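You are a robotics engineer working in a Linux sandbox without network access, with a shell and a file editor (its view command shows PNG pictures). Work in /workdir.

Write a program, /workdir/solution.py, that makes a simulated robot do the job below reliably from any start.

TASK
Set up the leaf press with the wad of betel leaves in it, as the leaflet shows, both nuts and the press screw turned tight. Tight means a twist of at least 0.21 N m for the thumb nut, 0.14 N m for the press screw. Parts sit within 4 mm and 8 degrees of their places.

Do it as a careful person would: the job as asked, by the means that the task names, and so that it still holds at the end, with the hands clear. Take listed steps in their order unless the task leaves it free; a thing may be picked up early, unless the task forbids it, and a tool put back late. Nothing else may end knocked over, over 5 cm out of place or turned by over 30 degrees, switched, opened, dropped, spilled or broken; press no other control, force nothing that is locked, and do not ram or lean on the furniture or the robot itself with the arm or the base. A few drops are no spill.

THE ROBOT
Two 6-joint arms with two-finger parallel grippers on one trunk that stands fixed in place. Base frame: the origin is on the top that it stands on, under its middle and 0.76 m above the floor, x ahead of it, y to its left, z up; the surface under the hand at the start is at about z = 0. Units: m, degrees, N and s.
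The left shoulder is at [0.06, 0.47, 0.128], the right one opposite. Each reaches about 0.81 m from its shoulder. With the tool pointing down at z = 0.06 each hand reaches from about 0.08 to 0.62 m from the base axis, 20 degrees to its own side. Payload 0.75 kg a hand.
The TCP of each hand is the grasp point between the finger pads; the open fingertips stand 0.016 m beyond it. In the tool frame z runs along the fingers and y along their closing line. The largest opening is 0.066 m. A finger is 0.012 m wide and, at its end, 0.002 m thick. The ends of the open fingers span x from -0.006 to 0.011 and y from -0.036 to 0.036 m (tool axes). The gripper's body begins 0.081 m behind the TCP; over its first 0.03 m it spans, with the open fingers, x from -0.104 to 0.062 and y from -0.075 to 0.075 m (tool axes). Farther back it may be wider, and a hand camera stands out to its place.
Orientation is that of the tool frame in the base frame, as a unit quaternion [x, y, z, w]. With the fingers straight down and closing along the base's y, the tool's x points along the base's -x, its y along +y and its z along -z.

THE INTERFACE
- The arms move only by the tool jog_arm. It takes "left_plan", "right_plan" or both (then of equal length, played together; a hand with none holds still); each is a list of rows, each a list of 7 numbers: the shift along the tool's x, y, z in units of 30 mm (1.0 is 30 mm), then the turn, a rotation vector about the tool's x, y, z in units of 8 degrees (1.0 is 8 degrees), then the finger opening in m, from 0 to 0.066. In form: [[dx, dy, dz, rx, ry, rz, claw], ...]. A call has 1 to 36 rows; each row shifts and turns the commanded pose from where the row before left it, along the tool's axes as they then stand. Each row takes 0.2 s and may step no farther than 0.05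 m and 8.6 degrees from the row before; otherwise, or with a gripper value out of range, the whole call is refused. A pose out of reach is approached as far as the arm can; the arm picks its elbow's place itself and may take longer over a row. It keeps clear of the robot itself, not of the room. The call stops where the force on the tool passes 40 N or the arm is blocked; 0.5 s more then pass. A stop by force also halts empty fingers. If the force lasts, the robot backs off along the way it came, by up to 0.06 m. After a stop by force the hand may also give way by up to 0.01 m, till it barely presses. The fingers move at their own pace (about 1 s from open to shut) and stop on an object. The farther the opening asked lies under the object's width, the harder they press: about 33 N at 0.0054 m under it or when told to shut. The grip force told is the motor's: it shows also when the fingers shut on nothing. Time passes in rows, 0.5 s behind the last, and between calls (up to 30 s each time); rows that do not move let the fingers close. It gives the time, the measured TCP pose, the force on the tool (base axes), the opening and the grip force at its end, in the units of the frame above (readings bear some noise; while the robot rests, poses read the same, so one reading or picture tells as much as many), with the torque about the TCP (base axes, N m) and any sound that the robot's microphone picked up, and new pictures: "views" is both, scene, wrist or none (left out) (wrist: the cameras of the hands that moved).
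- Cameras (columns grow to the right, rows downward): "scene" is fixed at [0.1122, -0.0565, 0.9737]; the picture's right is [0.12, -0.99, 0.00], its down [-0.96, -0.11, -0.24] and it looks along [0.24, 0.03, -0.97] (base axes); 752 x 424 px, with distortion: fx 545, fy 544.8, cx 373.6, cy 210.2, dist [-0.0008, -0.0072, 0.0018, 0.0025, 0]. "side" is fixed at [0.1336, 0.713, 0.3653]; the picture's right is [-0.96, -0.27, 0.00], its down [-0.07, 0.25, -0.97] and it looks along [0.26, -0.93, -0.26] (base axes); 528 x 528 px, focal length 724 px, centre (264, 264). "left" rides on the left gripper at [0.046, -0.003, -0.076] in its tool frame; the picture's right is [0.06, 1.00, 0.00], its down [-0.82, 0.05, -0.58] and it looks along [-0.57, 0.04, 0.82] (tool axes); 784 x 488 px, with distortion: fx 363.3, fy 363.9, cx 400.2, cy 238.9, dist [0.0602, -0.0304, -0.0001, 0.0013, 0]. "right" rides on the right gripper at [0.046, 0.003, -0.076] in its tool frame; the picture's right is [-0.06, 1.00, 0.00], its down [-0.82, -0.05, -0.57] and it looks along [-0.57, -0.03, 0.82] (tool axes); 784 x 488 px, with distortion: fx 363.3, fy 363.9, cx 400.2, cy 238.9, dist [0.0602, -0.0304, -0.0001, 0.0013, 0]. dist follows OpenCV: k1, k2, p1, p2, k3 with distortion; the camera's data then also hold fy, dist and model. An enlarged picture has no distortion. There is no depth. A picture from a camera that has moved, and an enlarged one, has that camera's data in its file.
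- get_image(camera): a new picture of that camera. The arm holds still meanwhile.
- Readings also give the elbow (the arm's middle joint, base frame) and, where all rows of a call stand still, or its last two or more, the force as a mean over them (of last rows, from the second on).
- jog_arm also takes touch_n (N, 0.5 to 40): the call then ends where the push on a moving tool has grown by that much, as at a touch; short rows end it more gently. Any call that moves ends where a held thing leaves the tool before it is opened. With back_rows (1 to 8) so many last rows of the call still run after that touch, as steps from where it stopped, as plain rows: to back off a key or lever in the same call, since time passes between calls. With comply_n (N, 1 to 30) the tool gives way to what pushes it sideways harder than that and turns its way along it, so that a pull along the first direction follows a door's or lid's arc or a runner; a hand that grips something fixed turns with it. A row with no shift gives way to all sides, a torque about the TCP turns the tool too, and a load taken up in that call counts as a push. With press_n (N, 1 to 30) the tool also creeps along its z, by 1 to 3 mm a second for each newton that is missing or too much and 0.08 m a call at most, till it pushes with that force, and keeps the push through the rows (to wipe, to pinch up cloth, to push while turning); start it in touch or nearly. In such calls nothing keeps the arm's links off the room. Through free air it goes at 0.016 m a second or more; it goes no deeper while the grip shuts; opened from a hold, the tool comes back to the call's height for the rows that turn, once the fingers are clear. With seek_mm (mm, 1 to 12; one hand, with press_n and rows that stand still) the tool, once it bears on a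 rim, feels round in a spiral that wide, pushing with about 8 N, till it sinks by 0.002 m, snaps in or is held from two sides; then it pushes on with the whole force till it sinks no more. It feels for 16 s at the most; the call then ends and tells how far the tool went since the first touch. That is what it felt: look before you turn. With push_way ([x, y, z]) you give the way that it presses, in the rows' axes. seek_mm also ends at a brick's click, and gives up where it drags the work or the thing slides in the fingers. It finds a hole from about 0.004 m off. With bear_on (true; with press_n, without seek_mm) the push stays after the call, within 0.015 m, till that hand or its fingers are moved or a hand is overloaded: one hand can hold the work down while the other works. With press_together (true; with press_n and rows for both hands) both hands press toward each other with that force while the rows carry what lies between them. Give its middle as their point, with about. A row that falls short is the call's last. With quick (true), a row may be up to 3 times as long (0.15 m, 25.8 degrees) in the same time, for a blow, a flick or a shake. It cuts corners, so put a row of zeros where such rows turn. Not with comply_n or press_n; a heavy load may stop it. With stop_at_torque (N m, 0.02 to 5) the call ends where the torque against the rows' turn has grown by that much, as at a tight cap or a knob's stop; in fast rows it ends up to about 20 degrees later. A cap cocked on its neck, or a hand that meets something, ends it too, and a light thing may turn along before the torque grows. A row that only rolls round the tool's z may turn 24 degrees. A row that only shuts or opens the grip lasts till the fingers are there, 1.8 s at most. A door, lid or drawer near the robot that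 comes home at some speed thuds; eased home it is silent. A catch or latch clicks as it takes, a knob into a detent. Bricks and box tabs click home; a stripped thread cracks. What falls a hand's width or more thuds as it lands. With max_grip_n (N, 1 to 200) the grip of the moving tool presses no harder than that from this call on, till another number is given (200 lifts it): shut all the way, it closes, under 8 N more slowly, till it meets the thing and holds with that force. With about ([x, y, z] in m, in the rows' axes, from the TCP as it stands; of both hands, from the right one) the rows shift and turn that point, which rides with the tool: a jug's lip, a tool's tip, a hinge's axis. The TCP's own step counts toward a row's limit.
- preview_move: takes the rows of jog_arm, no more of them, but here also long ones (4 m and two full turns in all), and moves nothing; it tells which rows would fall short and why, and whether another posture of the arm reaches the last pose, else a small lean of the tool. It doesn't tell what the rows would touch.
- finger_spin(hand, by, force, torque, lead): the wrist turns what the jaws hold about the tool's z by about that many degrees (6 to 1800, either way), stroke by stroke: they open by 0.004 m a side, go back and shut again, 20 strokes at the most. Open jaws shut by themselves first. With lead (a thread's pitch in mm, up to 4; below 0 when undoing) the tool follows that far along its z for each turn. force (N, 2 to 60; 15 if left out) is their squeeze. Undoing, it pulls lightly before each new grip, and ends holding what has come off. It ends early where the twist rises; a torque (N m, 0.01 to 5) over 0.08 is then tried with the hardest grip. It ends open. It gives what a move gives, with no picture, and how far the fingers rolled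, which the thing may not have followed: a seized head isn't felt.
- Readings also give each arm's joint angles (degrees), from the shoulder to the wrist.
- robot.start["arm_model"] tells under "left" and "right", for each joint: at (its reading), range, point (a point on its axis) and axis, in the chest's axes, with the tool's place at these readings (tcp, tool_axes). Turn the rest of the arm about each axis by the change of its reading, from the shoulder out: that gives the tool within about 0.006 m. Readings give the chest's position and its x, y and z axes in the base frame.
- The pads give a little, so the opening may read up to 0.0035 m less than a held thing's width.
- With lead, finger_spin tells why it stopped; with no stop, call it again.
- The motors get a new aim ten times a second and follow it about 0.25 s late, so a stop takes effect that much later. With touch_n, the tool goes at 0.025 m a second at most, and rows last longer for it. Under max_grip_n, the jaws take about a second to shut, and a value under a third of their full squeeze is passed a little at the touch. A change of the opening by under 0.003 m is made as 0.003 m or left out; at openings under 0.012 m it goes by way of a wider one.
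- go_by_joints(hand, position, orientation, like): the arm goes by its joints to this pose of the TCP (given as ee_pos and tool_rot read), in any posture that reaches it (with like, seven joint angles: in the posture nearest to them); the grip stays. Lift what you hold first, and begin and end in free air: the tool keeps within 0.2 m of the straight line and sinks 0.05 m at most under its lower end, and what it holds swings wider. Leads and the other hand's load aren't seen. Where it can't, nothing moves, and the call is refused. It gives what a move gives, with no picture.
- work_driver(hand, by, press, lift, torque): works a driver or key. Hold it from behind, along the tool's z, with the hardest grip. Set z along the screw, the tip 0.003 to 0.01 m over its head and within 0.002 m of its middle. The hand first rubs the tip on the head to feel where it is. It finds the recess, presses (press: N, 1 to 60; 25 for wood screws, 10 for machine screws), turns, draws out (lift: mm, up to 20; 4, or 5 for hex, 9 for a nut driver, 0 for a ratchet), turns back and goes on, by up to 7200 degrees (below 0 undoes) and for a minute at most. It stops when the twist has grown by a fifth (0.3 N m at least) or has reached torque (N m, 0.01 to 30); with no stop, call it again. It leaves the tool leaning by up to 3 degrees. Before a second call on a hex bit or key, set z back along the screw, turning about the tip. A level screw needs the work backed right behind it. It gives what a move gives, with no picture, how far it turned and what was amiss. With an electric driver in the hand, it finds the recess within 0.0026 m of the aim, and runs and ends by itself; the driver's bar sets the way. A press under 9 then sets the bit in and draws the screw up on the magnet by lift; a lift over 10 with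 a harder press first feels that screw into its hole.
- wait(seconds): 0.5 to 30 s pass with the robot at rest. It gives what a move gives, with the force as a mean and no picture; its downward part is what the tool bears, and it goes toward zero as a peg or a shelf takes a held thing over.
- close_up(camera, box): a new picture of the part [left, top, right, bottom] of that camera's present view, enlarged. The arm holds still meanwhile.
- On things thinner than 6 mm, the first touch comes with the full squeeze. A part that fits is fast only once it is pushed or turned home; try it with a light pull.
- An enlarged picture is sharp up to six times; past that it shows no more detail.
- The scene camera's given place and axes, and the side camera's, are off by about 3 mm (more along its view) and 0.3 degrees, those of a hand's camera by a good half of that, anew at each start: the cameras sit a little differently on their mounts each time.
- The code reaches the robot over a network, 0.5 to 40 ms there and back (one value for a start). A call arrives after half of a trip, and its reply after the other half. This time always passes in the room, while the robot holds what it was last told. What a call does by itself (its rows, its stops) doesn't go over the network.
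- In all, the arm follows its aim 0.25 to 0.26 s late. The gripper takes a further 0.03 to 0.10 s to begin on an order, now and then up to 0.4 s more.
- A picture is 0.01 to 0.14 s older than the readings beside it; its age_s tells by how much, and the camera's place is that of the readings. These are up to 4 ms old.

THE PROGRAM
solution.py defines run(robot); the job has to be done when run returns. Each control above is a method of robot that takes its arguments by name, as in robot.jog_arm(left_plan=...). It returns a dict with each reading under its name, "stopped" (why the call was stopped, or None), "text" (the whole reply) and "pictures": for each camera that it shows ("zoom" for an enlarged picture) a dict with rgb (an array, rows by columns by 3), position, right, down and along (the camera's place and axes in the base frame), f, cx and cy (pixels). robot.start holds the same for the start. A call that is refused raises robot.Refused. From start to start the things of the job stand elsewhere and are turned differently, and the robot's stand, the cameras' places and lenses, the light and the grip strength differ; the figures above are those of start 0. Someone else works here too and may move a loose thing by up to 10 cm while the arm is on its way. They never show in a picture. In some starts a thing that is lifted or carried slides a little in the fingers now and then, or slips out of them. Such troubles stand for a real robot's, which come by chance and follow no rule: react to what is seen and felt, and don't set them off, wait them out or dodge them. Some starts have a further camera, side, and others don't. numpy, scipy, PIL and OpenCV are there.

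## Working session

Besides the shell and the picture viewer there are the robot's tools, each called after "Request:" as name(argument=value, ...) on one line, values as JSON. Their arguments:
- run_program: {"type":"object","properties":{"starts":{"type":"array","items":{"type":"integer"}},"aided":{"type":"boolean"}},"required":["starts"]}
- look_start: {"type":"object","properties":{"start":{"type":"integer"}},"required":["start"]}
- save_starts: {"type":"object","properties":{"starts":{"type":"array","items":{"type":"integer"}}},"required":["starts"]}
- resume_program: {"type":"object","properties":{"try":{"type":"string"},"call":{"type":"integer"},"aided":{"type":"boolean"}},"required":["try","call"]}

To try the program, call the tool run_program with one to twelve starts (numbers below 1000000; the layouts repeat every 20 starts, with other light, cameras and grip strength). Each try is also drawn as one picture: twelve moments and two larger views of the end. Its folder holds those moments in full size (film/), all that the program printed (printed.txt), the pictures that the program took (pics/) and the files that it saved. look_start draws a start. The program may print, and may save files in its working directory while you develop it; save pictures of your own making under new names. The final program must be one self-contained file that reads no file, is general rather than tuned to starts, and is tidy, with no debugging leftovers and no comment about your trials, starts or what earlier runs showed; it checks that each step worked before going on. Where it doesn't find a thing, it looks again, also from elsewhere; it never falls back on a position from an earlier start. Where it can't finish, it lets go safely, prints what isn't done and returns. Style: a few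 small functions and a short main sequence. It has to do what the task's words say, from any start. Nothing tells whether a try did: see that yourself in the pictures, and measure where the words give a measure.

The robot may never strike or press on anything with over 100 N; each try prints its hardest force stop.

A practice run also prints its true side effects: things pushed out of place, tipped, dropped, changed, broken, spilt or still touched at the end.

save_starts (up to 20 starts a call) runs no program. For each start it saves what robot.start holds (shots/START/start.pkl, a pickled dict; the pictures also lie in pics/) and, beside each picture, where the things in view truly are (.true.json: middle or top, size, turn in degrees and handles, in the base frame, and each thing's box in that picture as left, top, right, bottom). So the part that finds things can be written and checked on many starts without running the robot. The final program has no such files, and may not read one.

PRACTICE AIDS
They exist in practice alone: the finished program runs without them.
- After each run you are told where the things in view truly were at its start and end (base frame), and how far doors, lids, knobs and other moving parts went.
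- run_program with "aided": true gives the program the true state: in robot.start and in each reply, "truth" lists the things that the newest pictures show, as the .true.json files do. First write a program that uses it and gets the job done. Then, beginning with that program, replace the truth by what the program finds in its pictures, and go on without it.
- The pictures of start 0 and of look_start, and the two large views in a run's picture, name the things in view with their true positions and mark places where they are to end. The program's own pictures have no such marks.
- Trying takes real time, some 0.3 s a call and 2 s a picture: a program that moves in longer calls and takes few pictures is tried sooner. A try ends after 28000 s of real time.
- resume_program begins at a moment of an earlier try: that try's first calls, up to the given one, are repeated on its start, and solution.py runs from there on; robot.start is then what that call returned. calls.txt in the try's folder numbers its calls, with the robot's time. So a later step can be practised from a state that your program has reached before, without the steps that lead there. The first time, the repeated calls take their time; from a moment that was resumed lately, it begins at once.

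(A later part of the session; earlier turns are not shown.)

```bash
cd /workdir; cat src/e_parts.py src/f_find.py src/f_fit.py src/f_room.py
```

```text
POST_X = 62.0
BOARD = ((-160, -52.5, 0), (160, 52.5, 8))
POST = [(0, 14), (7.2, 14), (7.2, 118), (4, 118), (4, 141.7), (2.8, 143), (0, 143)]
SHAPES = {
    "blue board": Shape([], [BOARD]),
    "teal board": Shape([(75, [(13, 8), (13, 34), (6.5, 34)])], [BOARD] + [((x - 4, -48, 8), (x + 4, -8, 18)) for x in (-30, -110)]),
    "frame": Shape([(0, [(34, 14), (34, 19.8), (30.7, 19.8), (30.4, 14)]), (POST_X, POST), (-POST_X, POST)], [((-85, -48, 0.5), (85, 48, 13.2))]),
    "beaker": Shape([(0, [(0, 0), (27.5, 0), (29, 1.5), (29, 52), (27.3, 51.2), (27.3, 2), (0, 2)])]),
    "basket": Shape([(0, [(0, 0), (22, 0), (24.3, 3), (24.3, 30), (31, 30), (31, 33), (24.3, 33), (24.3, 49), (22.1, 47), (22.1, 2), (0, 2)])]),
    "wad": Shape([(0, [(0, 0), (14.6, 0), (15.6, 4), (15.6, 12), (14.8, 17.7), (0, 17.7)])], dark=0),
    "piston": Shape([(0, [(0, 0), (19, 0), (20.4, 1), (20.4, 8.8), (8, 12), (8, 44.3), (0, 44.3)])]),
    "crossbar": Shape([(0, [(12, 11), (12, 14), (7.6, 14)]), (POST_X, [(4.8, 11)]), (-POST_X, [(4.8, 11)])], [((-80, -15, 0), (80, 15, 11))]),
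    "nut": Shape([(0, [(4.2, 0), (8, 0), (8, 4.6), (13.6, 4.6), (13.1, 14), (4.2, 14)])]),
    "screw": Shape([(0, [(0, 0), (4, 0), (5.8, 3.5), (5.8, 24), (11, 24), (11, 28), (6, 28), (6, 46), (17, 46), (20.6, 48.8), (20.6, 59.2),
                         (17, 62), (0, 62)])], dark=46),
}


class Fingers:
    """The outlines of the two finger ends in the tool frame."""
    LINES = np.array([[(7.5, 0, 16.9), (-0.7, 0, 16.9)], [(-1.7, 0, 16.9), (-16.7, 4.1, -25)], [(8.5, 4.2, 14), (14.6, 15.8, -15)]]) / 1000
    WEDGE = np.array([(-1.7, 0, 17), (8.5, 0, 17), (8.5, 3, 17), (-21, 5, -36), (19, 5, -36), (19, 24, -36), (-21, 24, -36)]) / 1000
    ROOT = np.array([(x, y, z) for x in (-22, 30) for y in (5, 26) for z in (-42, -66)]) / 1000

    def __init__(self, opening):
        self.both = lambda P: [(P + (0, opening / 2, 0)) * (1, side, 1) for side in (1, -1)]

    def edges(self, eye, spacing):
        lines = np.vstack(self.both(self.LINES))
        a, b = np.repeat(lines, 14, axis=0).transpose(1, 0, 2)
        return a + (b - a) * np.tile(np.linspace(0.1, 1, 14), len(lines))[:, None], unit(b - a)


FINGER = np.vstack([frustum((-3, 0, 9.5, 3, 17), (-21, 5, 19, 24, -36), 4), frustum((-21, 5, 19, 24, -36), (-22, 5, 30, 26, -75), 8)]) / 1000
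BODY = np.vstack([frustum((x0, -y, x1, y, z0), (x0, -y, x1, y, z1), 9) for x0, x1, y, z0, z1 in
                  ((-25, 25, 75, -75, -112), (25, 64, 14, -74, -102), (-106, -25, 35, -105, -145), (-38, 38, 42, -112, -240))]) / 1000


def hand_points(opening):
    finger = FINGER + (0, opening / 2, 0)
    return np.vstack([finger, finger * (1, -1, 1), BODY])
def above(x, low, high):
    return np.clip((x - low) / (high - low), 0, 1)


def colour_share(rgb, white, colour):
    """How well each pixel has the named colour, from 0 to 1."""
    c = np.log((rgb.astype(np.float32) + 8) / white.astype(np.float32))
    red, blue, light = c[..., 0] - c[..., 1], c[..., 2] - c[..., 1], c.mean(axis=-1)
    plain = lambda: above(np.hypot(red, blue), 0.35, 0.18)
    return {
        "blue": lambda: above(blue, 0.08, 0.18) * above(blue - red, 0.25, 0.4),
        "teal": lambda: above(red, -0.15, -0.28) * above(abs(blue), 0.25, 0.15),
        "red": lambda: above(red, 0.15, 0.35) * above(red + 2 * blue, -0.4, -0.1),
        "green": lambda: above(red, -0.05, -0.15) * above(blue, -0.08, -0.2),
        "brass": lambda: np.maximum(above(blue, -0.12, -0.3) * above(abs(red - 0.1), 0.35, 0.22), 0.8 * above(rgb[..., :2].min(axis=-1), 225, 245)),
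        "white": lambda: plain() * above(light, -0.2, 0.3),
        "black": lambda: above(np.hypot(red, blue), 0.45, 0.25) * above(light, -0.25, -0.7),
        "steel": plain,
    }[colour]()


def greens(view):
    """The same view, showing only how green each pixel is."""
    if view.greens is None:
        c = np.log((blur(view.rgb.astype(np.float32), 0.7) + 8) / view.white)
        share = above(c[..., 0] - c[..., 1], 0.05, -0.05) * above(c[..., 2] - c[..., 1], 0.06, -0.1)
        view.greens = copy.copy(view)
        view.greens.rgb, view.greens.slopes = np.dstack([share * 120 + 60] * 3).astype(np.uint8), None
    return view.greens


# kind: a circle on the part (radius, height on it), the tilts it may stand at, the angles it may have fallen by,
# and its colours, each between two heights on it
LOOKS = {
    "frame": (0.0325, 0.0198, (), (), [("red", 0, 0.0135)]),
    "crossbar": (0.010, 0.014, (), (90, 180), [("red", 0, 0.0111)]),
    "basket": (0.0232, 0.049, (17,), (76, 180), [("steel", 0, 1)]),
    "beaker": (0.0282, 0.052, (13,), (90, 180), [("steel", 0, 1)]),
    "piston": (0.0204, 0.0088, (17,), (109,), [("white", 0, 1)]),
    "wad": (0.0153, 0.0177, (), (90,), [("green", 0, 1)]),
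    "screw": (0.019, 0.046, (), (90,), [("black", 0.046, 1), ("steel", 0, 0.045)]),
    "nut": (0.0133, 0.014, (15, 45), (90, 180), [("brass", 0, 1)]),
}
AREA = (0.04, -0.47), (560, 900), 0.001
ON_TABLE = np.array([0.01, 0.01, 1e-4, 1e-4, 1e-4, 0.1])
LOOSE = np.array([0.01, 0.01, 0.005, 0.2, 0.2, 0.2])


def mosaic(views, z, area=AREA):
    """The pictures laid on the level plane at height z, the sharpest on top; and where they show it."""
    total, weight = 0, 1e-9
    for view in views:
        w = (cv2.erode(view.ortho(view.free, *area, z), disc(1)) == 255) * np.float32(view.K[0, 0] / 500) ** 6
        total, weight = total + view.ortho(view.rgb, *area, z) * w[..., None], weight + w
    return (total / weight[..., None]).astype(np.uint8), weight > 1e-6


def find_board(kind, views):
    rgb, _ = mosaic(views, 0.008)
    mask = cv2.morphologyEx((colour_share(blur(rgb, 1), views[0].white, kind.split()[0]) > 0.5).astype(np.uint8), cv2.MORPH_OPEN, disc(5))
    outlines = cv2.findContours(cv2.morphologyEx(mask, cv2.MORPH_CLOSE, disc(25)), cv2.RETR_EXTERNAL, cv2.CHAIN_APPROX_SIMPLE)[0]
    if not outlines:
        return None
    corners = cv2.boxPoints(cv2.minAreaRect(max(outlines, key=cv2.contourArea))) * AREA[2] + AREA[0]
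    along = max(corners[1] - corners[0], corners[2] - corners[1], key=np.linalg.norm)
    short = max(0, 0.32 - np.linalg.norm(along)) / 2
    tries = [pose(turn_z(np.arctan2(along[1], along[0]) + half), (*(corners.mean(axis=0) + unit(along) * shift), 0))
             for half in (0, np.pi) for shift in (-short, short)]
    T, found, _ = max((fit(SHAPES[kind], T, views, ON_TABLE, (0.004, 0.002, 0.001)) for T in tries), key=lambda result: result[1])
    return T if found > 0.2 else None


class Level:
    """The pictures on one level plane, to search it for flat figures: where allowed, and where they differ from those before."""
    V, U = np.mgrid[-60:61, -60:61] * AREA[2]

    def __init__(self, views, z, allowed, before=None):
        v, u = np.mgrid[:AREA[1][1], :AREA[1][0]]
        P = np.dstack([u * AREA[2] + AREA[0][0], v * AREA[2] + AREA[0][1], u * 0 + z])
        rgb, ok = mosaic(views, z)
        use = ok & allowed(P)
        if before:
            old, seen = mosaic(before, z)
            change = np.log((blur(rgb, 1.5) + 15.0) / (blur(old, 1.5) + 15.0))
            use &= (blur(abs(change - np.median(change[ok & seen], axis=0)).max(axis=2), 3) > 0.17) | ~seen
        x, y, w, h = cv2.boundingRect(cv2.dilate(use.astype(np.uint8), np.ones((121, 121), np.uint8)) if use.any() else u.astype(np.uint8))
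        self.P, self.use, ok, img = (a[y:y + h, x:x + w] for a in (P, use, ok, blur(rgb.astype(np.float32), 1)))
        gx, gy = (cv2.Scharr(img, cv2.CV_32F, *way) / (32 * (blur(img.mean(axis=2), 3)[..., None] + 25)) for way in ((1, 0), (0, 1)))
        xx, yy, xy = ((a * b).sum(axis=2) for a, b in ((gx, gx), (gy, gy), (gx, gy)))
        scale = cv2.erode(ok.astype(np.uint8), disc(4)) / (xx + yy + 0.05 ** 2)
        self.grain, self.colour = ((xx - yy) * scale, 2 * xy * scale), lambda name: colour_share(img, views[0].white, name) * ok

    @staticmethod
    def mean(img, where, factor=1):
        return cv2.filter2D(img.astype(np.float32), -1, (where * factor / where.sum()).astype(np.float32))

    def edge(self, where, normal):
        return self.mean(self.grain[0], where, np.cos(2 * normal)) + self.mean(self.grain[1], where, np.sin(2 * normal))

    def circle(self, radius, colour):
        r, share = np.hypot(self.U, self.V), self.colour(colour)
        score = self.edge(np.exp(-0.5 * ((r - radius) / 0.0015) ** 2), np.arctan2(self.V, self.U))
        if colour == "red":
            return score + 0.5 * self.mean(share, r < 1.6 * radius + 0.006)
        return score + 0.5 * self.mean(share, r < radius) - 0.2 * self.mean(share, abs(r - radius - 0.008) < 0.004)

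    def lying_screw(self, yaw, black, steel):
        along, across = self.U * np.cos(yaw) + self.V * np.sin(yaw), abs(self.V * np.cos(yaw) - self.U * np.sin(yaw))
        knob, shaft = (abs(along) < 0.007) & (across < 0.018), (abs(along + 0.033) < 0.02)
        sides = shaft * np.exp(-0.5 * ((across - 0.0058) / 0.001) ** 2)
        ends = (across < 0.018) * np.exp(-0.5 * ((abs(along) - 0.008) / 0.002) ** 2)
        return (self.edge(sides, yaw + np.pi / 2) + 0.4 * self.edge(ends, yaw) + 0.5 * self.mean(black, knob)
                + self.mean(steel, shaft & (across < 0.005)) * 0.5 - 0.3 * self.mean(steel, shaft & (abs(across - 0.012) < 0.004)))

    def peaks(self, score, count):
        rows, columns = np.nonzero((score == cv2.dilate(score, disc(7))) & self.use)
        best = np.argsort(-score[rows, columns])[:count]
        return list(zip(rows[best], columns[best]))


def resting(kind, angle, yaw, point):
    """The part tipped by angle and turned by yaw, with its middle over the point and its underside at the point's height."""
    R = turn_z(yaw) @ rot(np.radians(angle) * np.eye(3)[int(kind != "crossbar")])
    return pose(R, point - np.r_[(R @ SHAPES[kind].middle)[:2], (SHAPES[kind].points @ R[2]).min()])


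def guesses(kind, views, allowed, count, before=None, fallen=False):
    """For each of the likeliest spots in these pictures from one eye, the poses that the part may have there."""
    radius, height, tilts, falls, ((colour, _, _), *_) = LOOKS[kind]
    turns = {
        "frame": [turn_z(a) for a in np.radians(np.arange(0, 180, 10))],
        "crossbar": [turn_z(a) @ rot([b, 0, 0]) for a in np.radians(np.arange(0, 180, 7.5)) for b in (0, 0.6, -0.6)],
        "screw": [turn_y(np.pi)],
    }.get(kind, [np.eye(3)] + [rot(np.radians(a) * turn_z(b)[0]) for a in tilts for b in np.arange(6) * np.pi / 3])
    level = Level(views, {"frame": height, "crossbar": 0.026, "screw": 0.026}.get(kind, height + 0.006), allowed, before)
    found = [[pose(R, level.P[at] - R[:, 2] * height) for R in turns] for at in level.peaks(level.circle(radius, colour), count)]
    if kind == "screw":
        yaws, black, steel = np.radians(np.arange(0, 360, 10)), level.colour("black"), level.colour("steel")
        scores = np.array([level.lying_screw(yaw, black, steel) for yaw in yaws])
        for at in level.peaks(scores.max(axis=0), 2 * count):
            turns = [turn_z(yaws[scores[:, at[0], at[1]].argmax()] + a) @ turn_y(np.pi / 2) for a in (0, 0.25, -0.25)]
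            found.append([pose(R, level.P[at] - R[:, 2] * back + UP * rise) for R in turns for back, rise in ((0.054, 0.003), (0.05, 0), (0.058, -0.004))])
    elif fallen and falls:
        stances = [resting(kind, angle, yaw, UP * 0.004) for angle in falls for yaw in np.radians(np.arange(0, 360, 20))]
        for at in level.peaks(blur(level.colour(colour) * level.use, 500 * radius), count):
            ray, middles = level.P[at] - views[0].eye, [apply(T, SHAPES[kind].middle) for T in stances]
            found.append([pose(T[:3, :3], T[:3, 3] - m + level.P[at] + ray * (m - level.P[at])[2] / ray[2]) for T, m in zip(stances, middles)])
    return found


def coloured(kind, T, views, others=()):
    """The share of the part's visible surface that has its colours."""
    shape, total = SHAPES[kind], 1.0
    for colour, low, high in LOOKS[kind][-1]:
        P = shape.points[(shape.points[:, 2] >= low) & (shape.points[:, 2] <= high)]
        P, shares = P[np.linspace(0, len(P) - 1, 120).astype(int)], []
        for view in views:
            Q = apply(T, P[~shape.hides(P, apply(inv(T), view.eye))])
            if len(Q) and view.shows(T[:3, 3], -100):
                seen = sample(view.free, view.project(Q)[None])[0] == 255
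                for other, place in others:
                    seen &= ~other.hides(apply(inv(place), Q), apply(inv(place), view.eye), 0.16)
                shares += list(colour_share(sample(view.rgb, view.project(Q)[None])[0], view.white, colour)[seen])
        total *= np.mean(shares) if shares else 0
    return total ** (1 / len(LOOKS[kind][-1]))


def refit(kind, T, views, spread, widths, others=()):
    """The part's pose near T, a score for how well it fits the pictures, and the share of it that is in sight.
    The wad's soft outline tells nothing of its tilt."""
    if kind == "wad":
        T, found, sight = fit(SHAPES[kind], T, views + [greens(view) for view in views], spread * (1, 1, 0.3, 0.003, 0.003, 1), widths, others)
    else:
        T, found, sight = fit(SHAPES[kind], T, views, spread, widths, others)
    return T, found * min(1, 0.5 + sight) * (0.35 + 0.65 * coloured(kind, T, views, others) if kind in LOOKS else 1), sight


def best_fit(kind, tries, views, others=(), spread=None):
    """Of these guesses, the pose that fits the pictures best, its score, and the share of it that is in sight."""
    spread = (ON_TABLE if kind == "frame" or "board" in kind else LOOSE) if spread is None else spread
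    fine = np.clip(min(0.8 * np.linalg.norm(view.eye - tries[0][:3, 3]) / view.K[0, 0] for view in views), 0.0003, 0.001)
    if len(tries) > 15:
        tries = sorted(tries, key=lambda T: -refit(kind, T, views[:1], spread, (0.003,), others)[1])[:10]
    for widths, count in (((0.003, 0.0015), 4), ((0.0015, 0.0008, fine, fine), 1)):
        results = sorted((refit(kind, T, views, spread, widths, others) for T in tries), key=lambda result: -result[1])
        tries = [T for T, _, _ in results[:count]]
    return results[0]
def sample(img, uv):
    uv = uv.astype(np.float32)
    return cv2.remap(img, uv[..., 0], uv[..., 1], cv2.INTER_LINEAR)


def slopes(view):
    if view.slopes is None:
        img = blur(view.rgb.astype(np.float32), 0.8)
        level = blur(img.mean(axis=2), 3)[..., None] + 25
        view.slopes = [cv2.Scharr(img, cv2.CV_32F, *way) / (32 * level) for way in ((1, 0), (0, 1))]
    return view.slopes


def edge_marks(view, shape, T, width, others):
    """Per model edge point: how it moves across the edge with the pose, and the picture's edges near it."""
    eye = view.eye
    pixel = np.linalg.norm(T[:3, 3] - eye) / view.K[0, 0]
    P, tangent = shape.edges(apply(inv(T), eye), max(3 * pixel, 0.0015, width / 2))
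    P, tangent = apply(T, P), tangent @ T[:3, :3].T
    uv = view.project(P)
    keep = sample(view.free, uv[None])[0] == 255
    for other, place in others:
        keep &= ~other.hides(apply(inv(place), P), apply(inv(place), eye), 0.16)
    if keep.sum() < 6:
        return None
    P, tangent, uv = P[keep], tangent[keep], uv[keep]
    along = unit(view.project(P + 1e-4 * tangent) - uv + 1e-12)
    normal = along[:, ::-1] * (1, -1)
    G = np.stack([((view.project(P + 1e-5 * e) - uv) * normal).sum(axis=1) * 1e5 for e in np.eye(3)], axis=1)
    sigma = max(width / pixel, 0.9)
    t = np.arange(-np.ceil(2.5 * sigma) - 1, np.ceil(2.5 * sigma) + 2)
    spots = uv[:, None] + normal[:, None] * t[:, None]
    gx, gy = (sum(sample(g, spots + k * along[:, None]) for k in (-1.2, 0, 1.2)) / 3 for g in slopes(view))
    across, aside = (np.linalg.norm(gx * n[:, None, :1] + gy * n[:, None, 1:], axis=2) for n in (normal, along))
    a, b, c = across[:, :-2], across[:, 1:-1], across[:, 2:]
    strength = b ** 2 / (b ** 2 + 6 * aside[:, 1:-1] ** 2 + 0.045 ** 2) * ((b >= a) & (b > c))
    strength *= sample(view.free, spots[:, 1:-1]) == 255
    offset = t[1:-1] + np.clip(0.5 * (c - a) / (2 * b - a - c + 1e-9), -0.5, 0.5)
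    return np.c_[G, np.cross(P - T[:3, 3], G)], offset, strength, sigma, keep.mean(), uv


def fit(shape, T, views, spread, widths=(0.002, 0.001, 0.0005, 0.0003), others=(), about=None):
    """Lays the shape's edges on the pictures' edges. spread: how far each of the six pose values may be off.
    Gives the pose, the share of the edges that were found, and the share that was in sight."""
    about, stiff = T if about is None else about, np.diag(1 / np.square(spread))
    found = sight = 0.0
    views = [view for view in views if view.shows(T[:3, 3], -0.3 * view.free.shape[0])]
    for width in widths:
        marks = [m for m in (edge_marks(view, shape, T, width, others) for view in views) if m]
        if not marks:
            return T, 0.0, 0.0
        x, away = np.zeros(6), gap(T, about)
        for _ in range(5):
            H, g, hits = stiff.copy(), -stiff @ (away + x), []
            for J, offset, strength, sigma, *_ in marks:
                miss = offset - (J @ x)[:, None]
                w = strength * np.exp(-0.5 * (miss / sigma) ** 2)
                weight = 1 / (w.sum(axis=1) + 0.15) / (2.5 * sigma) ** 2
                H += J.T @ (J * (w.sum(axis=1) * weight)[:, None])
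                g += J.T @ ((w * miss).sum(axis=1) * weight)
                hits.append(w.max(axis=1))
            x += np.linalg.solve(H, g)
        T = nudge(T, x)
        found, sight = np.concatenate(hits).mean(), max(m[4] for m in marks)
    return T, found, sight
class Room:
    """How high things stand over each spot of the table, to keep the hand clear of them."""
    CORNER, SIZE, STEP = np.array([-0.2, -0.78]), (640, 1040), 0.0015
    MARGINS = (1, 2, 4, 8)

    def __init__(self, things):
        x, y = self.CORNER[:, None, None] + np.mgrid[:self.SIZE[0], :self.SIZE[1]] * self.STEP
        self.height = np.where((np.hypot(x, y) < 0.05) | ((x < 0) & (abs(y) < 0.05)), 1, 0).astype(np.float32)
        boards = np.vstack([thing.points for thing in things if "board" in thing.kind])
        self.far = boards[:, 0].max()
        self.height = np.maximum(self.height, np.clip((x - self.far - 0.015) * 1.5, 0, 0.28)).astype(np.float32)
        self.sides = boards[:, 1].min() - 0.015, boards[:, 1].max() + 0.015
        for thing in things:
            P = apply(thing.T, thing.shape.skin)
            np.maximum.at(self.height, self.cells(P), P[:, 2].astype(np.float32))
        self.wider = np.stack([cv2.dilate(self.height, disc(r)) for r in self.MARGINS], axis=-1)

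    def cells(self, P):
        return tuple(np.clip(((P[:, :2] - self.CORNER) / self.STEP + 0.5).astype(int), 0, np.array(self.SIZE) - 1).T)

    def clearance(self, P, above=0.001):
        """How many of the sideways margins these points keep."""
        return int((self.wider[self.cells(P)] + above < P[:, 2:]).all(axis=0).sum())

    def risk(self, P):
        """What it costs to pass with these points."""
        room = (P[:, 2:] - self.wider[self.cells(P)]).min(axis=0)
        return (10, 1, 0.2, 0.03, 0)[(room > (-0.002, 0.002, 0.008, 0.02)).sum()] + 3 * self.trespass(P)

    def ground(self, P):
        """The lowest and the highest of what lies under these points and close around them."""
        around = np.vstack([P + (x, y, 0) for x in (-0.004, 0.004) for y in (-0.004, 0.004)])
        heights = self.height[self.cells(around)]
        return heights.min(), heights.max()

    def trespass(self, P):
        """How far the points reach, low down, past the boards' outer edges, where the other dishes stand."""
        y = P[P[:, 2] < 0.055, 1]
        return max(0, self.sides[0] - y.min(), y.max() - self.sides[1]) if len(y) else 0

    def in_sight(self, eye, point):
        P = between(point + unit(eye - point) * 0.012, eye, 0.003)
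        return self.clearance(P) > 1
```

```bash
cd /workdir; cat src/a_cam.py src/b_map.py src/c_kin.py src/d_shape.py; cat exp/trace.py dev.py
```

```text
import copy

import numpy as np
import cv2
from scipy.optimize import least_squares
from scipy.spatial.transform import Rotation

UP = np.array([0.0, 0.0, 1.0])


def unit(v):
    v = np.asarray(v, float)
    return v / np.linalg.norm(v, axis=-1, keepdims=True)


def rot(v):
    return cv2.Rodrigues(np.asarray(v, float))[0]


def rotvec(R):
    return Rotation.from_matrix(R).as_rotvec()


def pose(R=None, p=(0, 0, 0)):
    T = np.eye(4)
    T[:3, :3] = np.eye(3) if R is None else R
    T[:3, 3] = p
    return T


def inv(T):
    return pose(T[:3, :3].T, -T[:3, :3].T @ T[:3, 3])


def apply(T, P):
    return np.asarray(P) @ T[:3, :3].T + T[:3, 3]


def nudge(T, x):
    return pose(rot(x[3:6]) @ T[:3, :3], T[:3, 3] + x[:3])


def blur(img, sigma):
    return cv2.GaussianBlur(img, (0, 0), sigma)


def disc(r):
    return cv2.getStructuringElement(cv2.MORPH_ELLIPSE, (2 * r + 1, 2 * r + 1))


def grey_of(rgb):
    """The colour that a grey of middle brightness has in this picture."""
    c = np.log(blur(rgb.astype(np.float32), 1.5)[::4, ::4].reshape(-1, 3) + 8)
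    c = c[c[:, 1] > np.percentile(c[:, 1], 35)]
    tint = c - c[:, 1:2]
    middle = np.median(tint, axis=0)
    for width in (0.15, 0.1, 0.07, 0.07):
        middle = np.average(tint, axis=0, weights=np.exp(-0.5 * ((tint - middle) ** 2).sum(axis=1) / width ** 2) + 1e-9)
    return np.exp(middle + np.percentile(c[:, 1], 35))


class View:
    """A picture without distortion, and the camera's pose T."""

    def __init__(self, pic, white=None):
        self.K = np.array([[pic["f"], 0, pic["cx"]], [0, pic.get("fy", pic["f"]), pic["cy"]], [0, 0, 1.0]])
        self.rgb = np.ascontiguousarray(pic["rgb"])
        self.free = np.full(self.rgb.shape[:2], 255, np.uint8)
        if "dist" in pic:
            self.rgb, self.free = (cv2.undistort(a, self.K, np.asarray(pic["dist"], float)) for a in (self.rgb, self.free))
        self.free = cv2.erode(self.free, disc(3), borderValue=0)
        axes = np.array([pic["right"], pic["down"], pic["along"]], float).T
        self.T = self.told = pose(Rotation.from_matrix(axes).as_matrix(), pic["position"])
        self.white = grey_of(self.rgb) if white is None else white
        self.slopes = self.greens = None

    @property
    def eye(self):
        return self.T[:3, 3]

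    def shows(self, point, border=0):
        uv = self.project(point)
        return bool(np.all(uv > border) and np.all(uv < np.array(self.free.shape[::-1]) - border))

    def project(self, P, T=None):
        q = apply(inv(self.T if T is None else T), P)
        return (q[..., :2] / np.maximum(q[..., 2:], 1e-3)) * self.K[[0, 1], [0, 1]] + self.K[:2, 2]

    def cover(self, P, margin, T=None):
        """Takes the convex outline of these points out of the usable part of the picture."""
        hull = cv2.convexHull(np.clip(self.project(P, T), -9000, 9000).astype(np.int32))
        cv2.fillConvexPoly(self.free, hull, 0)
        cv2.polylines(self.free, [hull], True, 0, max(1, int(2 * margin)))

    def ortho(self, img, corner, size, step, z=0.0, T=None):
        Ti = inv(self.T if T is None else T)
        plane = np.array([[step, 0, corner[0]], [0, step, corner[1]], [0, 0, z], [0, 0, 1]])
        return cv2.warpPerspective(img, self.K @ Ti[:3] @ plane, size, flags=cv2.INTER_LINEAR | cv2.WARP_INVERSE_MAP)


def gap(A, B):
    """Shift and turn that take pose B to pose A."""
    return np.r_[A[:3, 3] - B[:3, 3], rotvec(A[:3, :3] @ B[:3, :3].T)]
def pattern(rgb, ok, fine, wide):
    """Band-passed brightness with even contrast, blind to light, colour cast and what is not ok."""
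    w = ok.astype(np.float32)
    g = np.log(rgb.astype(np.float32).mean(axis=2) + 12)
    mean = lambda a, s: blur(a * w, s) / (blur(w, s) + 1e-4)
    band = (mean(g, fine) - mean(g, wide)) * w
    energy = np.sqrt(mean(band * band, 2 * wide))
    return band / (energy + 0.03), energy


def peak(score):
    """Place (column, row) and height of the highest score, between pixels; None if it lies on the border."""
    _, top, _, (u, v) = cv2.minMaxLoc(score)
    if not (0 < u < score.shape[1] - 1 and 0 < v < score.shape[0] - 1):
        return None
    s = score[v - 1:v + 2, u - 1:u + 2].astype(float)
    g = np.array([s[1, 2] - s[1, 0], s[2, 1] - s[0, 1]]) / 2
    xy = (s[2, 2] + s[0, 0] - s[0, 2] - s[2, 0]) / 4
    H = np.array([[s[1, 0] + s[1, 2] - 2 * top, xy], [xy, s[0, 1] + s[2, 1] - 2 * top]])
    sharp = np.linalg.eigvalsh(-H)
    if sharp[0] < 0.12 * sharp[1] or sharp[1] <= 0:
        return None
    return np.array([u, v]) - np.clip(np.linalg.solve(H, g), -1, 1), top


class Cloth:
    """The table top as the scene camera shows it; a hand camera finds its true pose on this pattern."""
    CORNER, SIZE, STEP = (-0.06, -0.56), (780, 1120), 0.001

    def __init__(self, views, things):
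        total, weight = 0, 1e-6
        for view in views:
            w = (cv2.erode(self.flat(view, view.free), disc(1)) == 255) * view.K[0, 0] ** 6
            total, weight = total + self.flat(view, view.rgb) * w[..., None], weight + w
        self.rgb = (total / weight[..., None]).astype(np.uint8)
        self.ok = weight > 1
        bare = copy.copy(views[0])
        bare.free = bare.free.copy()
        for thing in things:
            for piece in thing.shape.pieces:
                bare.cover(apply(thing.T, piece), 2)
        self.ok &= ~self.plain() & (self.flat(bare, bare.free) == 255)
        small = cv2.resize(self.rgb, None, fx=0.5, fy=0.5, interpolation=cv2.INTER_AREA)
        self.layers = {1: (pattern(self.rgb, self.ok, 1.0, 4)[0], self.ok),
                       2: (pattern(small, self.ok[::2, ::2], 1.0, 6)[0], self.ok[::2, ::2])}

    def plain(self):
        """Where large things without the pattern lie: boards, plates, the leaflet, the arms."""
        rough = pattern(self.rgb, self.ok, 0.8, 2)[1]
        calm = cv2.morphologyEx((rough < 0.3 * np.median(rough[self.ok])).astype(np.uint8), cv2.MORPH_OPEN, disc(2))
        mask = np.zeros_like(calm)
        for outline in cv2.findContours(calm, cv2.RETR_EXTERNAL, cv2.CHAIN_APPROX_SIMPLE)[0]:
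            if cv2.contourArea(outline) > 500:
                cv2.drawContours(mask, [outline], -1, 1, -1)
        return cv2.dilate(cv2.morphologyEx(mask, cv2.MORPH_CLOSE, disc(20)), disc(10)) > 0

    def flat(self, view, img):
        return view.ortho(img, self.CORNER, self.SIZE, self.STEP)

    def matches(self, view, T, level, half, reach, least):
        """Pairs of a point on the table and the pixel that shows it."""
        ref, ref_ok = self.layers[level]
        step = self.STEP * level
        corner = np.array(self.CORNER) + (level - 1) * self.STEP / 2
        soft = blur(view.rgb, max(0.3, 0.4 * step * view.K[0, 0] / T[2, 3] * 0.8))
        img = view.ortho(soft, corner, ref.shape[::-1], step, T=T)
        ok = view.ortho(view.free, corner, ref.shape[::-1], step, T=T) == 255
        v, u = np.mgrid[:ref.shape[0], :ref.shape[1]]
        dx, dy = corner[0] + u * step - T[0, 3], corner[1] + v * step - T[1, 3]
        ok &= (np.hypot(dx, dy) < 2.2 * T[2, 3]) & (dx * T[0, 2] + dy * T[1, 2] > T[2, 3] * T[2, 2])
        cur, energy = pattern(img, ok, 1.0, 2 + 2 * level)
        full = cv2.blur((ok & ref_ok if reach < 8 else ok).astype(np.float32), (2 * half + 1,) * 2) > (0.97 if level == 1 else 0.75)
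        use = full & (energy > 0.035)
        apart = max(half // 2, int(np.sqrt(use.sum() / 260)))
        m, points, pixels = half + reach, [], []
        for r, c in zip(*np.nonzero(use & (u % apart == 0) & (v % apart == 0))):
            if m <= r < ref.shape[0] - m and m <= c < ref.shape[1] - m:
                found = peak(cv2.matchTemplate(ref[r - m:r + m + 1, c - m:c + m + 1],
                                               cur[r - half:r + half + 1, c - half:c + half + 1], cv2.TM_CCOEFF_NORMED))
                if found and found[1] > least:
                    points.append([*(corner + (found[0] - reach + (c, r)) * step), 0])
                    pixels.append([*(corner + np.array([c, r]) * step), 0])
        return np.reshape(points, (-1, 3)), view.project(np.reshape(pixels, (-1, 3)), T)

    def turn_to_fit(self, view, guess):
        """Pairs of points and pixels that agree on one turn of the camera, from a guess that may be some degrees off."""
        P, uv = self.matches(view, guess, 2, 10, int(np.clip(120 * guess[2, 3], 16, 32)), 0.45)
        rays = unit(np.c_[(uv - view.K[:2, 2]) / view.K[[0, 1], [0, 1]], np.ones(len(uv))]) @ guess[:3, :3].T
        aims, best = unit(P - guess[:3, 3]), []
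        for pair in np.random.default_rng(0).integers(len(P), size=(150, 2)) if len(P) else ():
            if rays[pair[0]] @ rays[pair[1]] < 0.995:
                turn = Rotation.align_vectors(aims[pair], rays[pair])[0]
                agree = np.flatnonzero(np.linalg.norm(turn.apply(rays) - aims, axis=1) < 0.025)
                if len(agree) > len(best) and turn.magnitude() < 0.25:
                    best = agree
        return P[best], uv[best]

    def locate(self, view, guess, rough):
        """The camera's true pose, its covariance and the number of spots that bear it out; None if lost."""
        stages = [(0.002, 2, 8, 6), (0.001, 1, 11, 4)] * rough + [(0.0005, 1, 11, 3), (0.0002, 0, 0, 0)]
        x, (P, uv) = np.zeros(6), self.turn_to_fit(view, guess) if rough else self.matches(view, guess, 1, 11, 6, 0.6)
        for noise, level, half, reach in stages:
            if len(P) < 6:
                return None
            scale = view.K[0, 0] * noise / np.linalg.norm(P - guess[:3, 3], axis=1)[:, None]
            miss = lambda x: np.r_[((view.project(P, nudge(guess, x)) - uv) / scale).ravel(), x[:3] / 0.012, x[3:] / 0.15]
            result = least_squares(miss, x, loss="cauchy", x_scale=0.01)
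            x = result.x
            if level:
                P, uv = self.matches(view, nudge(guess, x), level, half, reach, 0.6)
        good = (np.linalg.norm(result.fun[:-6].reshape(-1, 2), axis=1) < 2.5).sum()
        return (nudge(guess, x), 9 * np.linalg.inv(result.jac.T @ result.jac), good) if good >= 10 else None
def turn_z(a):
    return np.array([[np.cos(a), -np.sin(a), 0], [np.sin(a), np.cos(a), 0], [0, 0, 1]])


def turn_y(a):
    return np.array([[np.cos(a), 0, np.sin(a)], [0, 1, 0], [-np.sin(a), 0, np.cos(a)]])


class Linkage:
    """The arm's kinematics in radians, with the elbow up and the wrist bent one way.
    errors: of the six joints' zeros, of the shoulder's place and tilt, and of the hand's place on the wrist."""
    UPPER, FORE, HAND = np.array([0.0595, 0, 0.3]), 0.3, 0.1997
    KINK = np.arctan2(UPPER[0], UPPER[2])
    LIMITS = np.radians([[-170, -100, 14, -165, 12, -168], [170, 68, 170, 165, 123, 168]])

    def __init__(self, shoulder, errors=np.zeros(14)):
        self.shoulder, self.errors = shoulder, errors
        self.base = pose(rot([*errors[9:11], 0]), shoulder + errors[6:9])
        self.hand = errors[11:] + UP * self.HAND

    def forward(self, q):
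        q = q + self.errors[:6]
        waist = turn_z(q[0])
        fore = waist @ turn_y(q[1] + q[2]) @ turn_z(q[3])
        R = fore @ turn_y(q[4]) @ turn_z(q[5])
        return self.base @ pose(R, waist @ turn_y(q[1]) @ self.UPPER + fore[:, 2] * self.FORE + R @ self.hand)

    def solve(self, T):
        """Joint angles for this pose; where it is too far, those of the stretched arm."""
        T = inv(self.base) @ T
        w, upper = T[:3, 3] - T[:3, :3] @ self.hand, np.linalg.norm(self.UPPER)
        bend = np.arccos(min(1, max(-1, (w @ w - upper ** 2 - self.FORE ** 2) / (2 * upper * self.FORE))))
        lean = np.arctan2(np.hypot(*w[:2]), w[2]) - np.arctan2(self.FORE * np.sin(bend), upper + self.FORE * np.cos(bend))
        q = [np.arctan2(w[1], w[0]), lean - self.KINK, bend + self.KINK]
        M = (turn_z(q[0]) @ turn_y(q[1] + q[2])).T @ T[:3, :3]
        return np.array(q + [np.arctan2(M[1, 2], M[0, 2]), np.arctan2(np.hypot(*M[:2, 2]), M[2, 2]), np.arctan2(M[2, 1], -M[2, 0])]) - self.errors[:6]

    def spare(self, q):
        """How far each joint is from its nearer limit."""
        return np.minimum(q - self.LIMITS[0], self.LIMITS[1] - q)
class Shape:
    """Turned pieces (x of the axis, outline of (radius, z) points) and boxes (lowest corner, highest corner), in mm.
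    From the height dark on, edges show only against the background."""

    def __init__(self, turned, boxes=(), dark=1000):
        self.dark = dark / 1000
        self.turned = [(x / 1000, np.array(outline, float) / 1000) for x, outline in turned]
        self.boxes = np.array(boxes, float).reshape(-1, 2, 3) / 1000
        self.tables = []
        for _, outline in self.turned:
            table = np.zeros((1200, 200), np.uint8)
            cv2.fillPoly(table, [np.round((outline + (0, 0.1)) * 4000).astype(np.int32)], 1)
            self.tables.append(cv2.erode(table, disc(1)) > 0)
        self.skin, self.pieces = np.vstack(self.surfaces(0.001)), self.surfaces(0.006)
        self.points = np.vstack(self.pieces)
        self.middle = UP * self.points[:, 2].max() / 2

    def surfaces(self, spacing):
        """Points all over each piece."""
        pieces = []
        for x, outline in self.turned:
            a = np.linspace(0, 2 * np.pi, 8 + int(2 * np.pi * outline[:, 0].max() / spacing))
            r, z = np.vstack([outline[:1]] + [between(p, q, spacing) for p, q in zip(outline, outline[1:])]).T
            pieces.append(np.c_[x + np.outer(r, np.cos(a)).ravel(), np.outer(r, np.sin(a)).ravel(), np.repeat(z, len(a))])
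        return pieces + [frustum((*lo[:2], *hi[:2], lo[2]), (*lo[:2], *hi[:2], hi[2]), spacing) for lo, hi in self.boxes]

    def inside(self, P):
        row = np.clip((P[..., 2] + 0.1) * 4000 + 0.5, 0, 1199).astype(int)
        hit = np.zeros(P.shape[:-1], bool)
        for (x, _), table in zip(self.turned, self.tables):
            hit |= table[row, np.minimum(np.hypot(P[..., 0] - x, P[..., 1]) * 4000 + 0.5, 199).astype(int)]
        for lo, hi in self.boxes:
            hit |= ((P > lo + 3e-4) & (P < hi - 3e-4)).all(axis=-1)
        return hit

    def hides(self, P, eye, reach=0.09):
        steps = 0.0008 + reach * np.linspace(0, 1, 48) ** 1.6
        return self.inside(P[:, None] + unit(eye - P)[:, None] * steps[:, None]).any(axis=1)

    def edges(self, eye, spacing):
        """Points on the edges and outlines that the eye sees, and their tangents."""
        points, tangents, lines = [], [], []
        for x, outline in self.turned:
            to_eye = eye - (x, 0, 0)
            for i in np.flatnonzero(outline[:, 0] > 0):
                r, z = outline[i]
                a = np.linspace(0, 2 * np.pi, max(12, int(2 * np.pi * r / spacing)), endpoint=False)
                if z >= self.dark and r > 0.01:
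                    out = to_eye[0] * np.cos(a) + to_eye[1] * np.sin(a) - r
                    before, after = (dz * out > dr * (to_eye[2] - z) for dr, dz in np.diff(outline[i - 1:i + 2], axis=0))
                    a = a[before != after]
                points.append(np.c_[x + r * np.cos(a), r * np.sin(a), z + 0 * a])
                tangents.append(np.c_[-np.sin(a), np.cos(a), 0 * a])
            for (r0, z0), (r1, z1) in zip(outline, outline[1:]):
                if z1 - z0 > 0.003 and r0 > 0:
                    c = (r0 + (r1 - r0) * (to_eye[2] - z0) / (z1 - z0)) / (np.hypot(*to_eye[:2]) + 1e-9)
                    for a in np.arctan2(to_eye[1], to_eye[0]) + np.arccos(np.clip(c, -1, 1)) * np.array([1, -1] if abs(c) < 1 else []):
                        lines.append([(x + r * np.cos(a), r * np.sin(a), z) for r, z in ((r0, z0), (r1, z1))])
        for (x0, y0, z0), (x1, y1, z1) in self.boxes:
            ring = [(x1, y1), (x0, y1), (x0, y0), (x1, y0), (x1, y1)]
            for a, b in zip(ring, ring[1:]):
                lines += [[(*a, z0), (*b, z0)], [(*a, z1), (*b, z1)], [(*a, z0), (*a, z1)]]
        for a, b in np.array(lines):
            n = max(1, int(np.linalg.norm(b - a) / spacing))
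            points.append(a + (b - a) * ((np.arange(n) + 0.5) / n)[:, None])
            tangents.append(np.tile(unit(b - a), (n, 1)))
        points, tangents = np.vstack(points), np.vstack(tangents)
        seen = ~self.hides(points, eye)
        return points[seen], tangents[seen]


def between(a, b, spacing):
    a, b = np.asarray(a, float), np.asarray(b, float)
    return np.linspace(a, b, 2 + int(np.abs(b - a).max() / spacing))


def frustum(first, last, spacing):
    """Points on the body between two level rectangles, each given as (x0, y0, x1, y1, z)."""
    points, layers = [], between(first, last, spacing)
    for i, (x0, y0, x1, y1, z) in enumerate(layers):
        grid = np.stack(np.meshgrid(between(x0, x1, spacing), between(y0, y1, spacing), z), axis=-1)[:, :, 0]
        points += [grid.reshape(-1, 3)] if i in (0, len(layers) - 1) else [grid[0], grid[-1], grid[:, 0], grid[:, -1]]
    return np.vstack(points)
import pickle,time,sys,os,traceback
LOG=open('log.txt','w'); KEEP=[]; S=dict(calls=0,truth=[],bench=None,part=None,ease=None,t0=time.process_time())
np.set_printoptions(suppress=True,precision=1,linewidth=200,floatmode='fixed',sign=' ')
NAMES={'leaf press frame':'frame','juice beaker':'beaker','strainer basket':'basket','betel leaf wad':'wad','piston':'piston','crossbar':'crossbar','thumb nut':'nut','press screw':'screw','strainer board':'blue board','crossbar board':'teal board'}
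def log(*a): print(f"{S['calls']:3d}",*a,file=LOG,flush=True)
def v3(v): return '['+' '.join(f'{x:.1f}' for x in v)+']'
def fmt(T): return 'None' if T is None else f"{v3(T[:3,3]*1000)} t{np.degrees(np.arccos(np.clip(T[2,2],-1,1))):.0f} y{np.degrees(np.arctan2(T[1,0],T[0,0])):.0f}"
def fg(d): return v3(d[:3]*1000)+v3(np.degrees(d[3:]))
def truths(*only): return '; '.join(f"{NAMES[t['name']]} {[round(v*1000) for v in t['centre']]} y{t['yaw']:.0f} t{t.get('tilt',0):.0f}" for t in S['truth'] if NAMES.get(t['name']) in only)
class Proxy:
    def __init__(s,r): s.r=r; s.start=r.start; s.Refused=r.Refused
    def __getattr__(s,name):
        def call(**k):
            if S['calls']>S.get('cap',1100) or S.get('prints',0)>S.get('pcap',6): raise SystemError('dev cap')
            r=getattr(s.r,name)(**k); S['calls']+=1; S['clock']=r.get('clock',0)
            if r.get('truth') and r.get('pictures'): S['truth']=r['truth']
            extra={a:b for a,b in r.items() if b and a not in('text','pictures','truth','clock') and not a.startswith(('left_','right_','chest')) and 'joints allow' not in a and not a.startswith('stopped in')}
            if name=='finger_spin' and not S.get('spun'): S['spun']=1; log(r['text'][-700:])
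            if extra: log('   !',name,{a:b for a,b in k.items() if 'plan' not in a},extra)
            return r
        return call
def wrap(owner,name,after=None,before=None):
    f=owner[name] if isinstance(owner,dict) else getattr(owner,name)
    def g(*a,**k):
        caller=sys._getframe(1).f_code.co_name
        if caller=='<genexpr>': caller=sys._getframe(2).f_code.co_name
        m=before(*a,**k) if before else None
        r=f(*a,**k)
        if after: after(r,m,caller,*a,**k)
        return r
    if isinstance(owner,dict): owner[name]=g
    else: setattr(owner,name,g)
G=globals()
def after_look(v,b,c,arm,cloth):
    B=S['bench']; log('  look',arm.side[0],c,'learnt' if S.get('learnt') else 'NOT learnt',fg(gap(arm.tool,b)),'|',truths(S['part'].kind if S['part'] else '',*(['frame'] if c in('move','tighten') and S['part'].kind in THREADS else [])))
    KEEP.append(dict(call=S['calls'],side=arm.side,T=v.T,white=v.white,eye=arm.eye,width=arm.width,things=[(t.kind,t.T) for t in B.known()],held=arm.held and (arm.held.kind,arm.held.in_hand),truth=S['truth']))
wrap(Arm,'look',after_look,lambda arm,c:arm.tool)
wrap(Arm,'learn',lambda r,*a:S.update(learnt=r))
FITS=[]
def after_fit(r,m,c,kind,tries,views,*a,**k):
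    if c in('search','inspect'): FITS.append((r[1],fmt(r[0]))); return
    if c=='confirm' and (r[1]>.25 and np.linalg.norm(gap(r[0],tries[0])[:3])<.001 or r[2]<.3): return
    if c=='check_hand' and len(tries)>1 and np.linalg.norm(gap(r[0],tries[0])[:3])<.0015 and r[1]>.3: return
    log('   fit',c,kind,f'{r[1]:.2f}/{r[2]:.2f}',fg(gap(r[0],tries[0])),'loose'*(len(tries)>1))
def fits():
    best=sorted(FITS,reverse=True); FITS.clear(); return ' '.join(f'{s:.2f}' for s,_ in best[:4])+(' best '+best[0][1] if best else '')
wrap(Bench,'search',lambda r,m,c,B,t,*a,**k:(log('   search',c,t.kind,fits(),'-> None'*(r is None)),FITS.extend(m)),lambda *a,**k:(FITS[:],FITS.clear())[0])
wrap(G,'best_fit',after_fit)
def lean(T): return f"lean {np.degrees(np.arctan2(-T[0,2]*0+np.hypot(T[0,2],T[1,2]),-T[2,2])):.0f} h{apply(T,UP*TIPS)[2]*1000:.0f}"
wrap(G,'route',lambda r,m,c,arms,room,th:log(' route',th.kind,r[0].side,lean(r[1].T),'SEAT' if r[2] is th.seat else 'stand '+fmt(r[2].T),f'{time.process_time()-m:.1f}s'),lambda *a:time.process_time())
def ease_before(arm,goal,way=-UP,point=(0,0,.02),**k): S['ease']=(goal,point,way,[]); return S['calls']
def ease_after(r,m,c,arm,goal,way=-UP,point=(0,0,.02),**k):
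    steps=S['ease'][3]; S['ease']=None
    log('  ease',f'left {r*1000:.1f}',fg(gap(goal@pose(p=point),arm.tool@pose(p=point))),' '.join(steps))
wrap(Arm,'ease',ease_after,ease_before)
def play_after(r,m,c,arm,rows,**k):
    if S['ease']:
        goal,point,way,steps=S['ease']; d=gap(goal@pose(p=point),arm.tool@pose(p=point))[:3]; l=d@way
        steps.append(f'{l*1000:.1f}/{np.linalg.norm(d-l*way)*1000:.1f}/{arm.force[2]:.0f}')
wrap(Arm,'play',play_after)
wrap(Arm,'travel',lambda r,m,c,arm,goal,room:log('  travel',arm.side[0],c,v3(goal[:3,3]*1000),f'tilt {np.degrees(np.arccos(-goal[2,2])):.0f} miss',fg(gap(goal,arm.tool))))
wrap(Arm,'fingers',lambda r,m,c,arm,o,f=None:log('  fingers',c,f'{o*1000:.0f} -> {arm.width*1000:.1f}',arm.reply[arm.side+'_finger_force'],fg(gap(arm.tool,m))),lambda arm,*a:arm.tool)
wrap(Arm,'seek',lambda r,m,c,arm:log('  seek moved',fg(gap(arm.tool,m))),lambda arm:arm.tool)
wrap(Bench,'inspect',lambda r,m,c,B,p:log(' inspect',p.kind,fits(),'lost:',[q.kind for q in B.parts if q.T is None]))
wrap(Bench,'survey',lambda r,m,c,B:log(' survey',c,truths(*NAMES.values())))
wrap(Arm,'roll',lambda r,m,c,arm,a,**k:log('  roll',c,f'{np.degrees(a):.0f} J6 {np.degrees(arm.q[5]):.1f} twist {arm.twist:.2f} w{arm.width*1000:.1f} F',v3(arm.force),v3((arm.tool-m)[:3,3]*1000),'STOP'*r),lambda arm,*a,**k:arm.tool)
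wrap(G,'sits',lambda r,m,c,B,p,v:log(' sits',p.kind,r))
class Pick(pickle.Pickler):
    def persistent_id(s,o):
        if isinstance(o,Proxy): return 'robot'
        if isinstance(o,type) and G.get(o.__name__) is o and o.__name__!='Rotation': return 'class:'+o.__name__
        if isinstance(o,Shape): return 'shape:'+[k for k,v in SHAPES.items() if v is o][0]
        if isinstance(o,Cloth) and not getattr(s,'all',0): return 'cloth'
        if isinstance(o,View): o.slopes=o.greens=None
def thaw(path,robot,cloth=None):
    class Un(pickle.Unpickler):
        def persistent_load(s,i): return robot if i=='robot' else cloth if i=='cloth' else G[i[6:]] if i.startswith('class') else SHAPES[i[6:]]
    return Un(open(path,'rb')).load()
def checkpoint(B):
    if not os.path.exists('cloth.pkl'):
        p=Pick(open('cloth.pkl','wb')); p.all=1; p.dump((B.cloth,B.scene))
    C=copy.copy(B); C.scene=C.before=None
    for a in B.arms: a.reply=None
    for t in B.parts:
        if t.seated: t.views=[]
    Pick(open(f"ck{S['calls']}.pkl",'wb')).dump(C)
def mount_before(B,p):
    S['part']=p; checkpoint(B); log('=== MOUNT',p.kind,f"t {S.get('clock',0):.0f}",f"cpu {time.process_time()-S['t0']:.0f}s")
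wrap(G,'mount',None,mount_before)
wrap(G,'tighten',None,lambda B,p:(checkpoint(B),log('=== TIGHTEN',p.kind)))
_print=print
def print(*a,**k):
    if 'file' not in k: log('PRINT',*a); S['prints']=S.get('prints',0)+1
    _print(*a,**k)
RESUME=None
_run=run; _init=Bench.__init__; _begin=Bench.begin; _steps=steps
def run(robot):
    robot=Proxy(robot)
    def init(B,r):
        S['bench']=B
        if not RESUME: return _init(B,r)
        cloth,scene=thaw(f'/workdir/runs/{RESUME[0]}/cloth.pkl',r)
        B.__dict__.update(thaw(f'/workdir/runs/{RESUME[0]}/ck{RESUME[1]}.pkl',r,cloth).__dict__); B.scene=scene; S['calls']=RESUME[1]
        Bench.begin=lambda B:None
        G['steps']=lambda B:[p for p in _steps(B) if not p.seated]
    Bench.__init__=init
    try: _run(robot)
    except Exception:
        log(traceback.format_exc()); raise
    finally: pickle.dump(KEEP,open('keep.pkl','wb')); log('END',f"cpu {time.process_time()-S['t0']:.0f}s mem",__import__('resource').getrusage(0).ru_maxrss//1024)
import sys,pickle,json,glob,time,os
for f in sorted(glob.glob('/workdir/src/[a-y]_*.py')): exec(compile(open(f).read(),f,'exec'))
from mont import mont
np.set_printoptions(suppress=True,precision=2,linewidth=200,floatmode='fixed',sign=' ')
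def draw(v,items,z=2,crop=False,txt=None):
    im=cv2.resize(v.rgb[:,:,::-1],None,fx=z,fy=z,interpolation=cv2.INTER_CUBIC)
    for sh,T in items:
        P,_=sh.edges(apply(inv(T),v.T[:3,3]),max(.0012,5/z*np.linalg.norm(T[:3,3]-v.T[:3,3])/v.K[0,0]))
        uv=(v.project(apply(T,P))+.5)*z-.5
        for p in np.round(uv).astype(int):
            if 0<=p[0]<im.shape[1]-1 and 0<=p[1]<im.shape[0]-1: im[p[1]:p[1]+2,p[0]:p[0]+2]=(255,0,255)
    if crop:
        c=(uv.min(0)+uv.max(0))/2; h=int((uv.max(0)-uv.min(0)).max()*.58)+4
        im=cv2.getRectSubPix(im,(2*h,2*h),(float(int(c[0])+.5),float(int(c[1])+.5)))
        im=cv2.resize(im,(crop,crop),interpolation=cv2.INTER_AREA)
    if txt: cv2.putText(im,txt,(3,14),0,.45,(0,255,255),1)
    return im
def Rz(a): return rot([0,0,np.radians(a)])
def load(path):
    def un(o):
        if isinstance(o,(tuple,list)) and len(o)==2 and isinstance(o[0],str) and o[0]=='view':
            v=View.__new__(View); v.slopes=v.greens=None; v.__dict__.update(o[1]); v.white=getattr(v,'white',None) if hasattr(v,'white') else grey_of(v.rgb); return v
        if isinstance(o,(list,tuple)): return [un(x) for x in o]
        if isinstance(o,dict): return {k:un(v) for k,v in o.items()}
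        return o
    return un(pickle.load(open(path,'rb')))
def looks(run):
    """(keep entry, View) for each hand look of a traced run"""
    K=pickle.load(open(f'/workdir/runs/{run}/keep.pkl','rb'))
    fs=[f for f in sorted(glob.glob(f'/workdir/runs/{run}/pics/*.json'),key=lambda f:int(os.path.basename(f).split('_')[0])) if f.endswith(('left.json','right.json')) and not os.path.basename(f).startswith('000')]
    fs=fs[-len(K):] if len(fs)>len(K) else fs
    for k,f in zip(K,fs):
        def get(k=k,f=f):
            pic=json.load(open(f)); pic['rgb']=cv2.imread(f[:-4]+'png')[:,:,::-1]
            v=View(pic,k['white']); fi=Fingers(k['width'])
            for piece in fi.both(Fingers.WEDGE)+fi.both(Fingers.ROOT): v.cover(piece,3,k['eye'])
            v.T=k['T']; return v
        yield k,get
```

```bash
cd /workdir; ls runs | tail -20; grep -n "===\|PRINT" runs/023_start24/log.txt | cut -c1-150
```

```text
013_start23
014_start23
015_start23
016_start23
016_start24
016_start25
017_start25
018_start21
018_start24
018_start25
019_start21
020_start21
021_start21
022_start21
023_start21
023_start23
023_start24
023_start25
023_start27
023_start28
11:  9 === MOUNT beaker t 0 cpu 22s
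41: 43 === MOUNT basket t 0 cpu 31s
72: 85 === MOUNT wad t 0 cpu 41s
129:155 === MOUNT piston t 0 cpu 55s
157:193 === MOUNT crossbar t 0 cpu 62s
213:276 === MOUNT nut t 0 cpu 90s
246:321 === TIGHTEN nut
315:410 === MOUNT nut t 0 cpu 105s
349:449 === TIGHTEN nut
423:542 === TIGHTEN nut
441:562 === MOUNT screw t 0 cpu 126s
543:652 PRINT Trying again: the screw isn't to be found.
615:708 PRINT Trying again: the screw isn't to be found.
686:764 PRINT Trying again: the screw isn't to be found.
762:824 PRINT Stopped: the screw isn't to be found. Not done: screw
```

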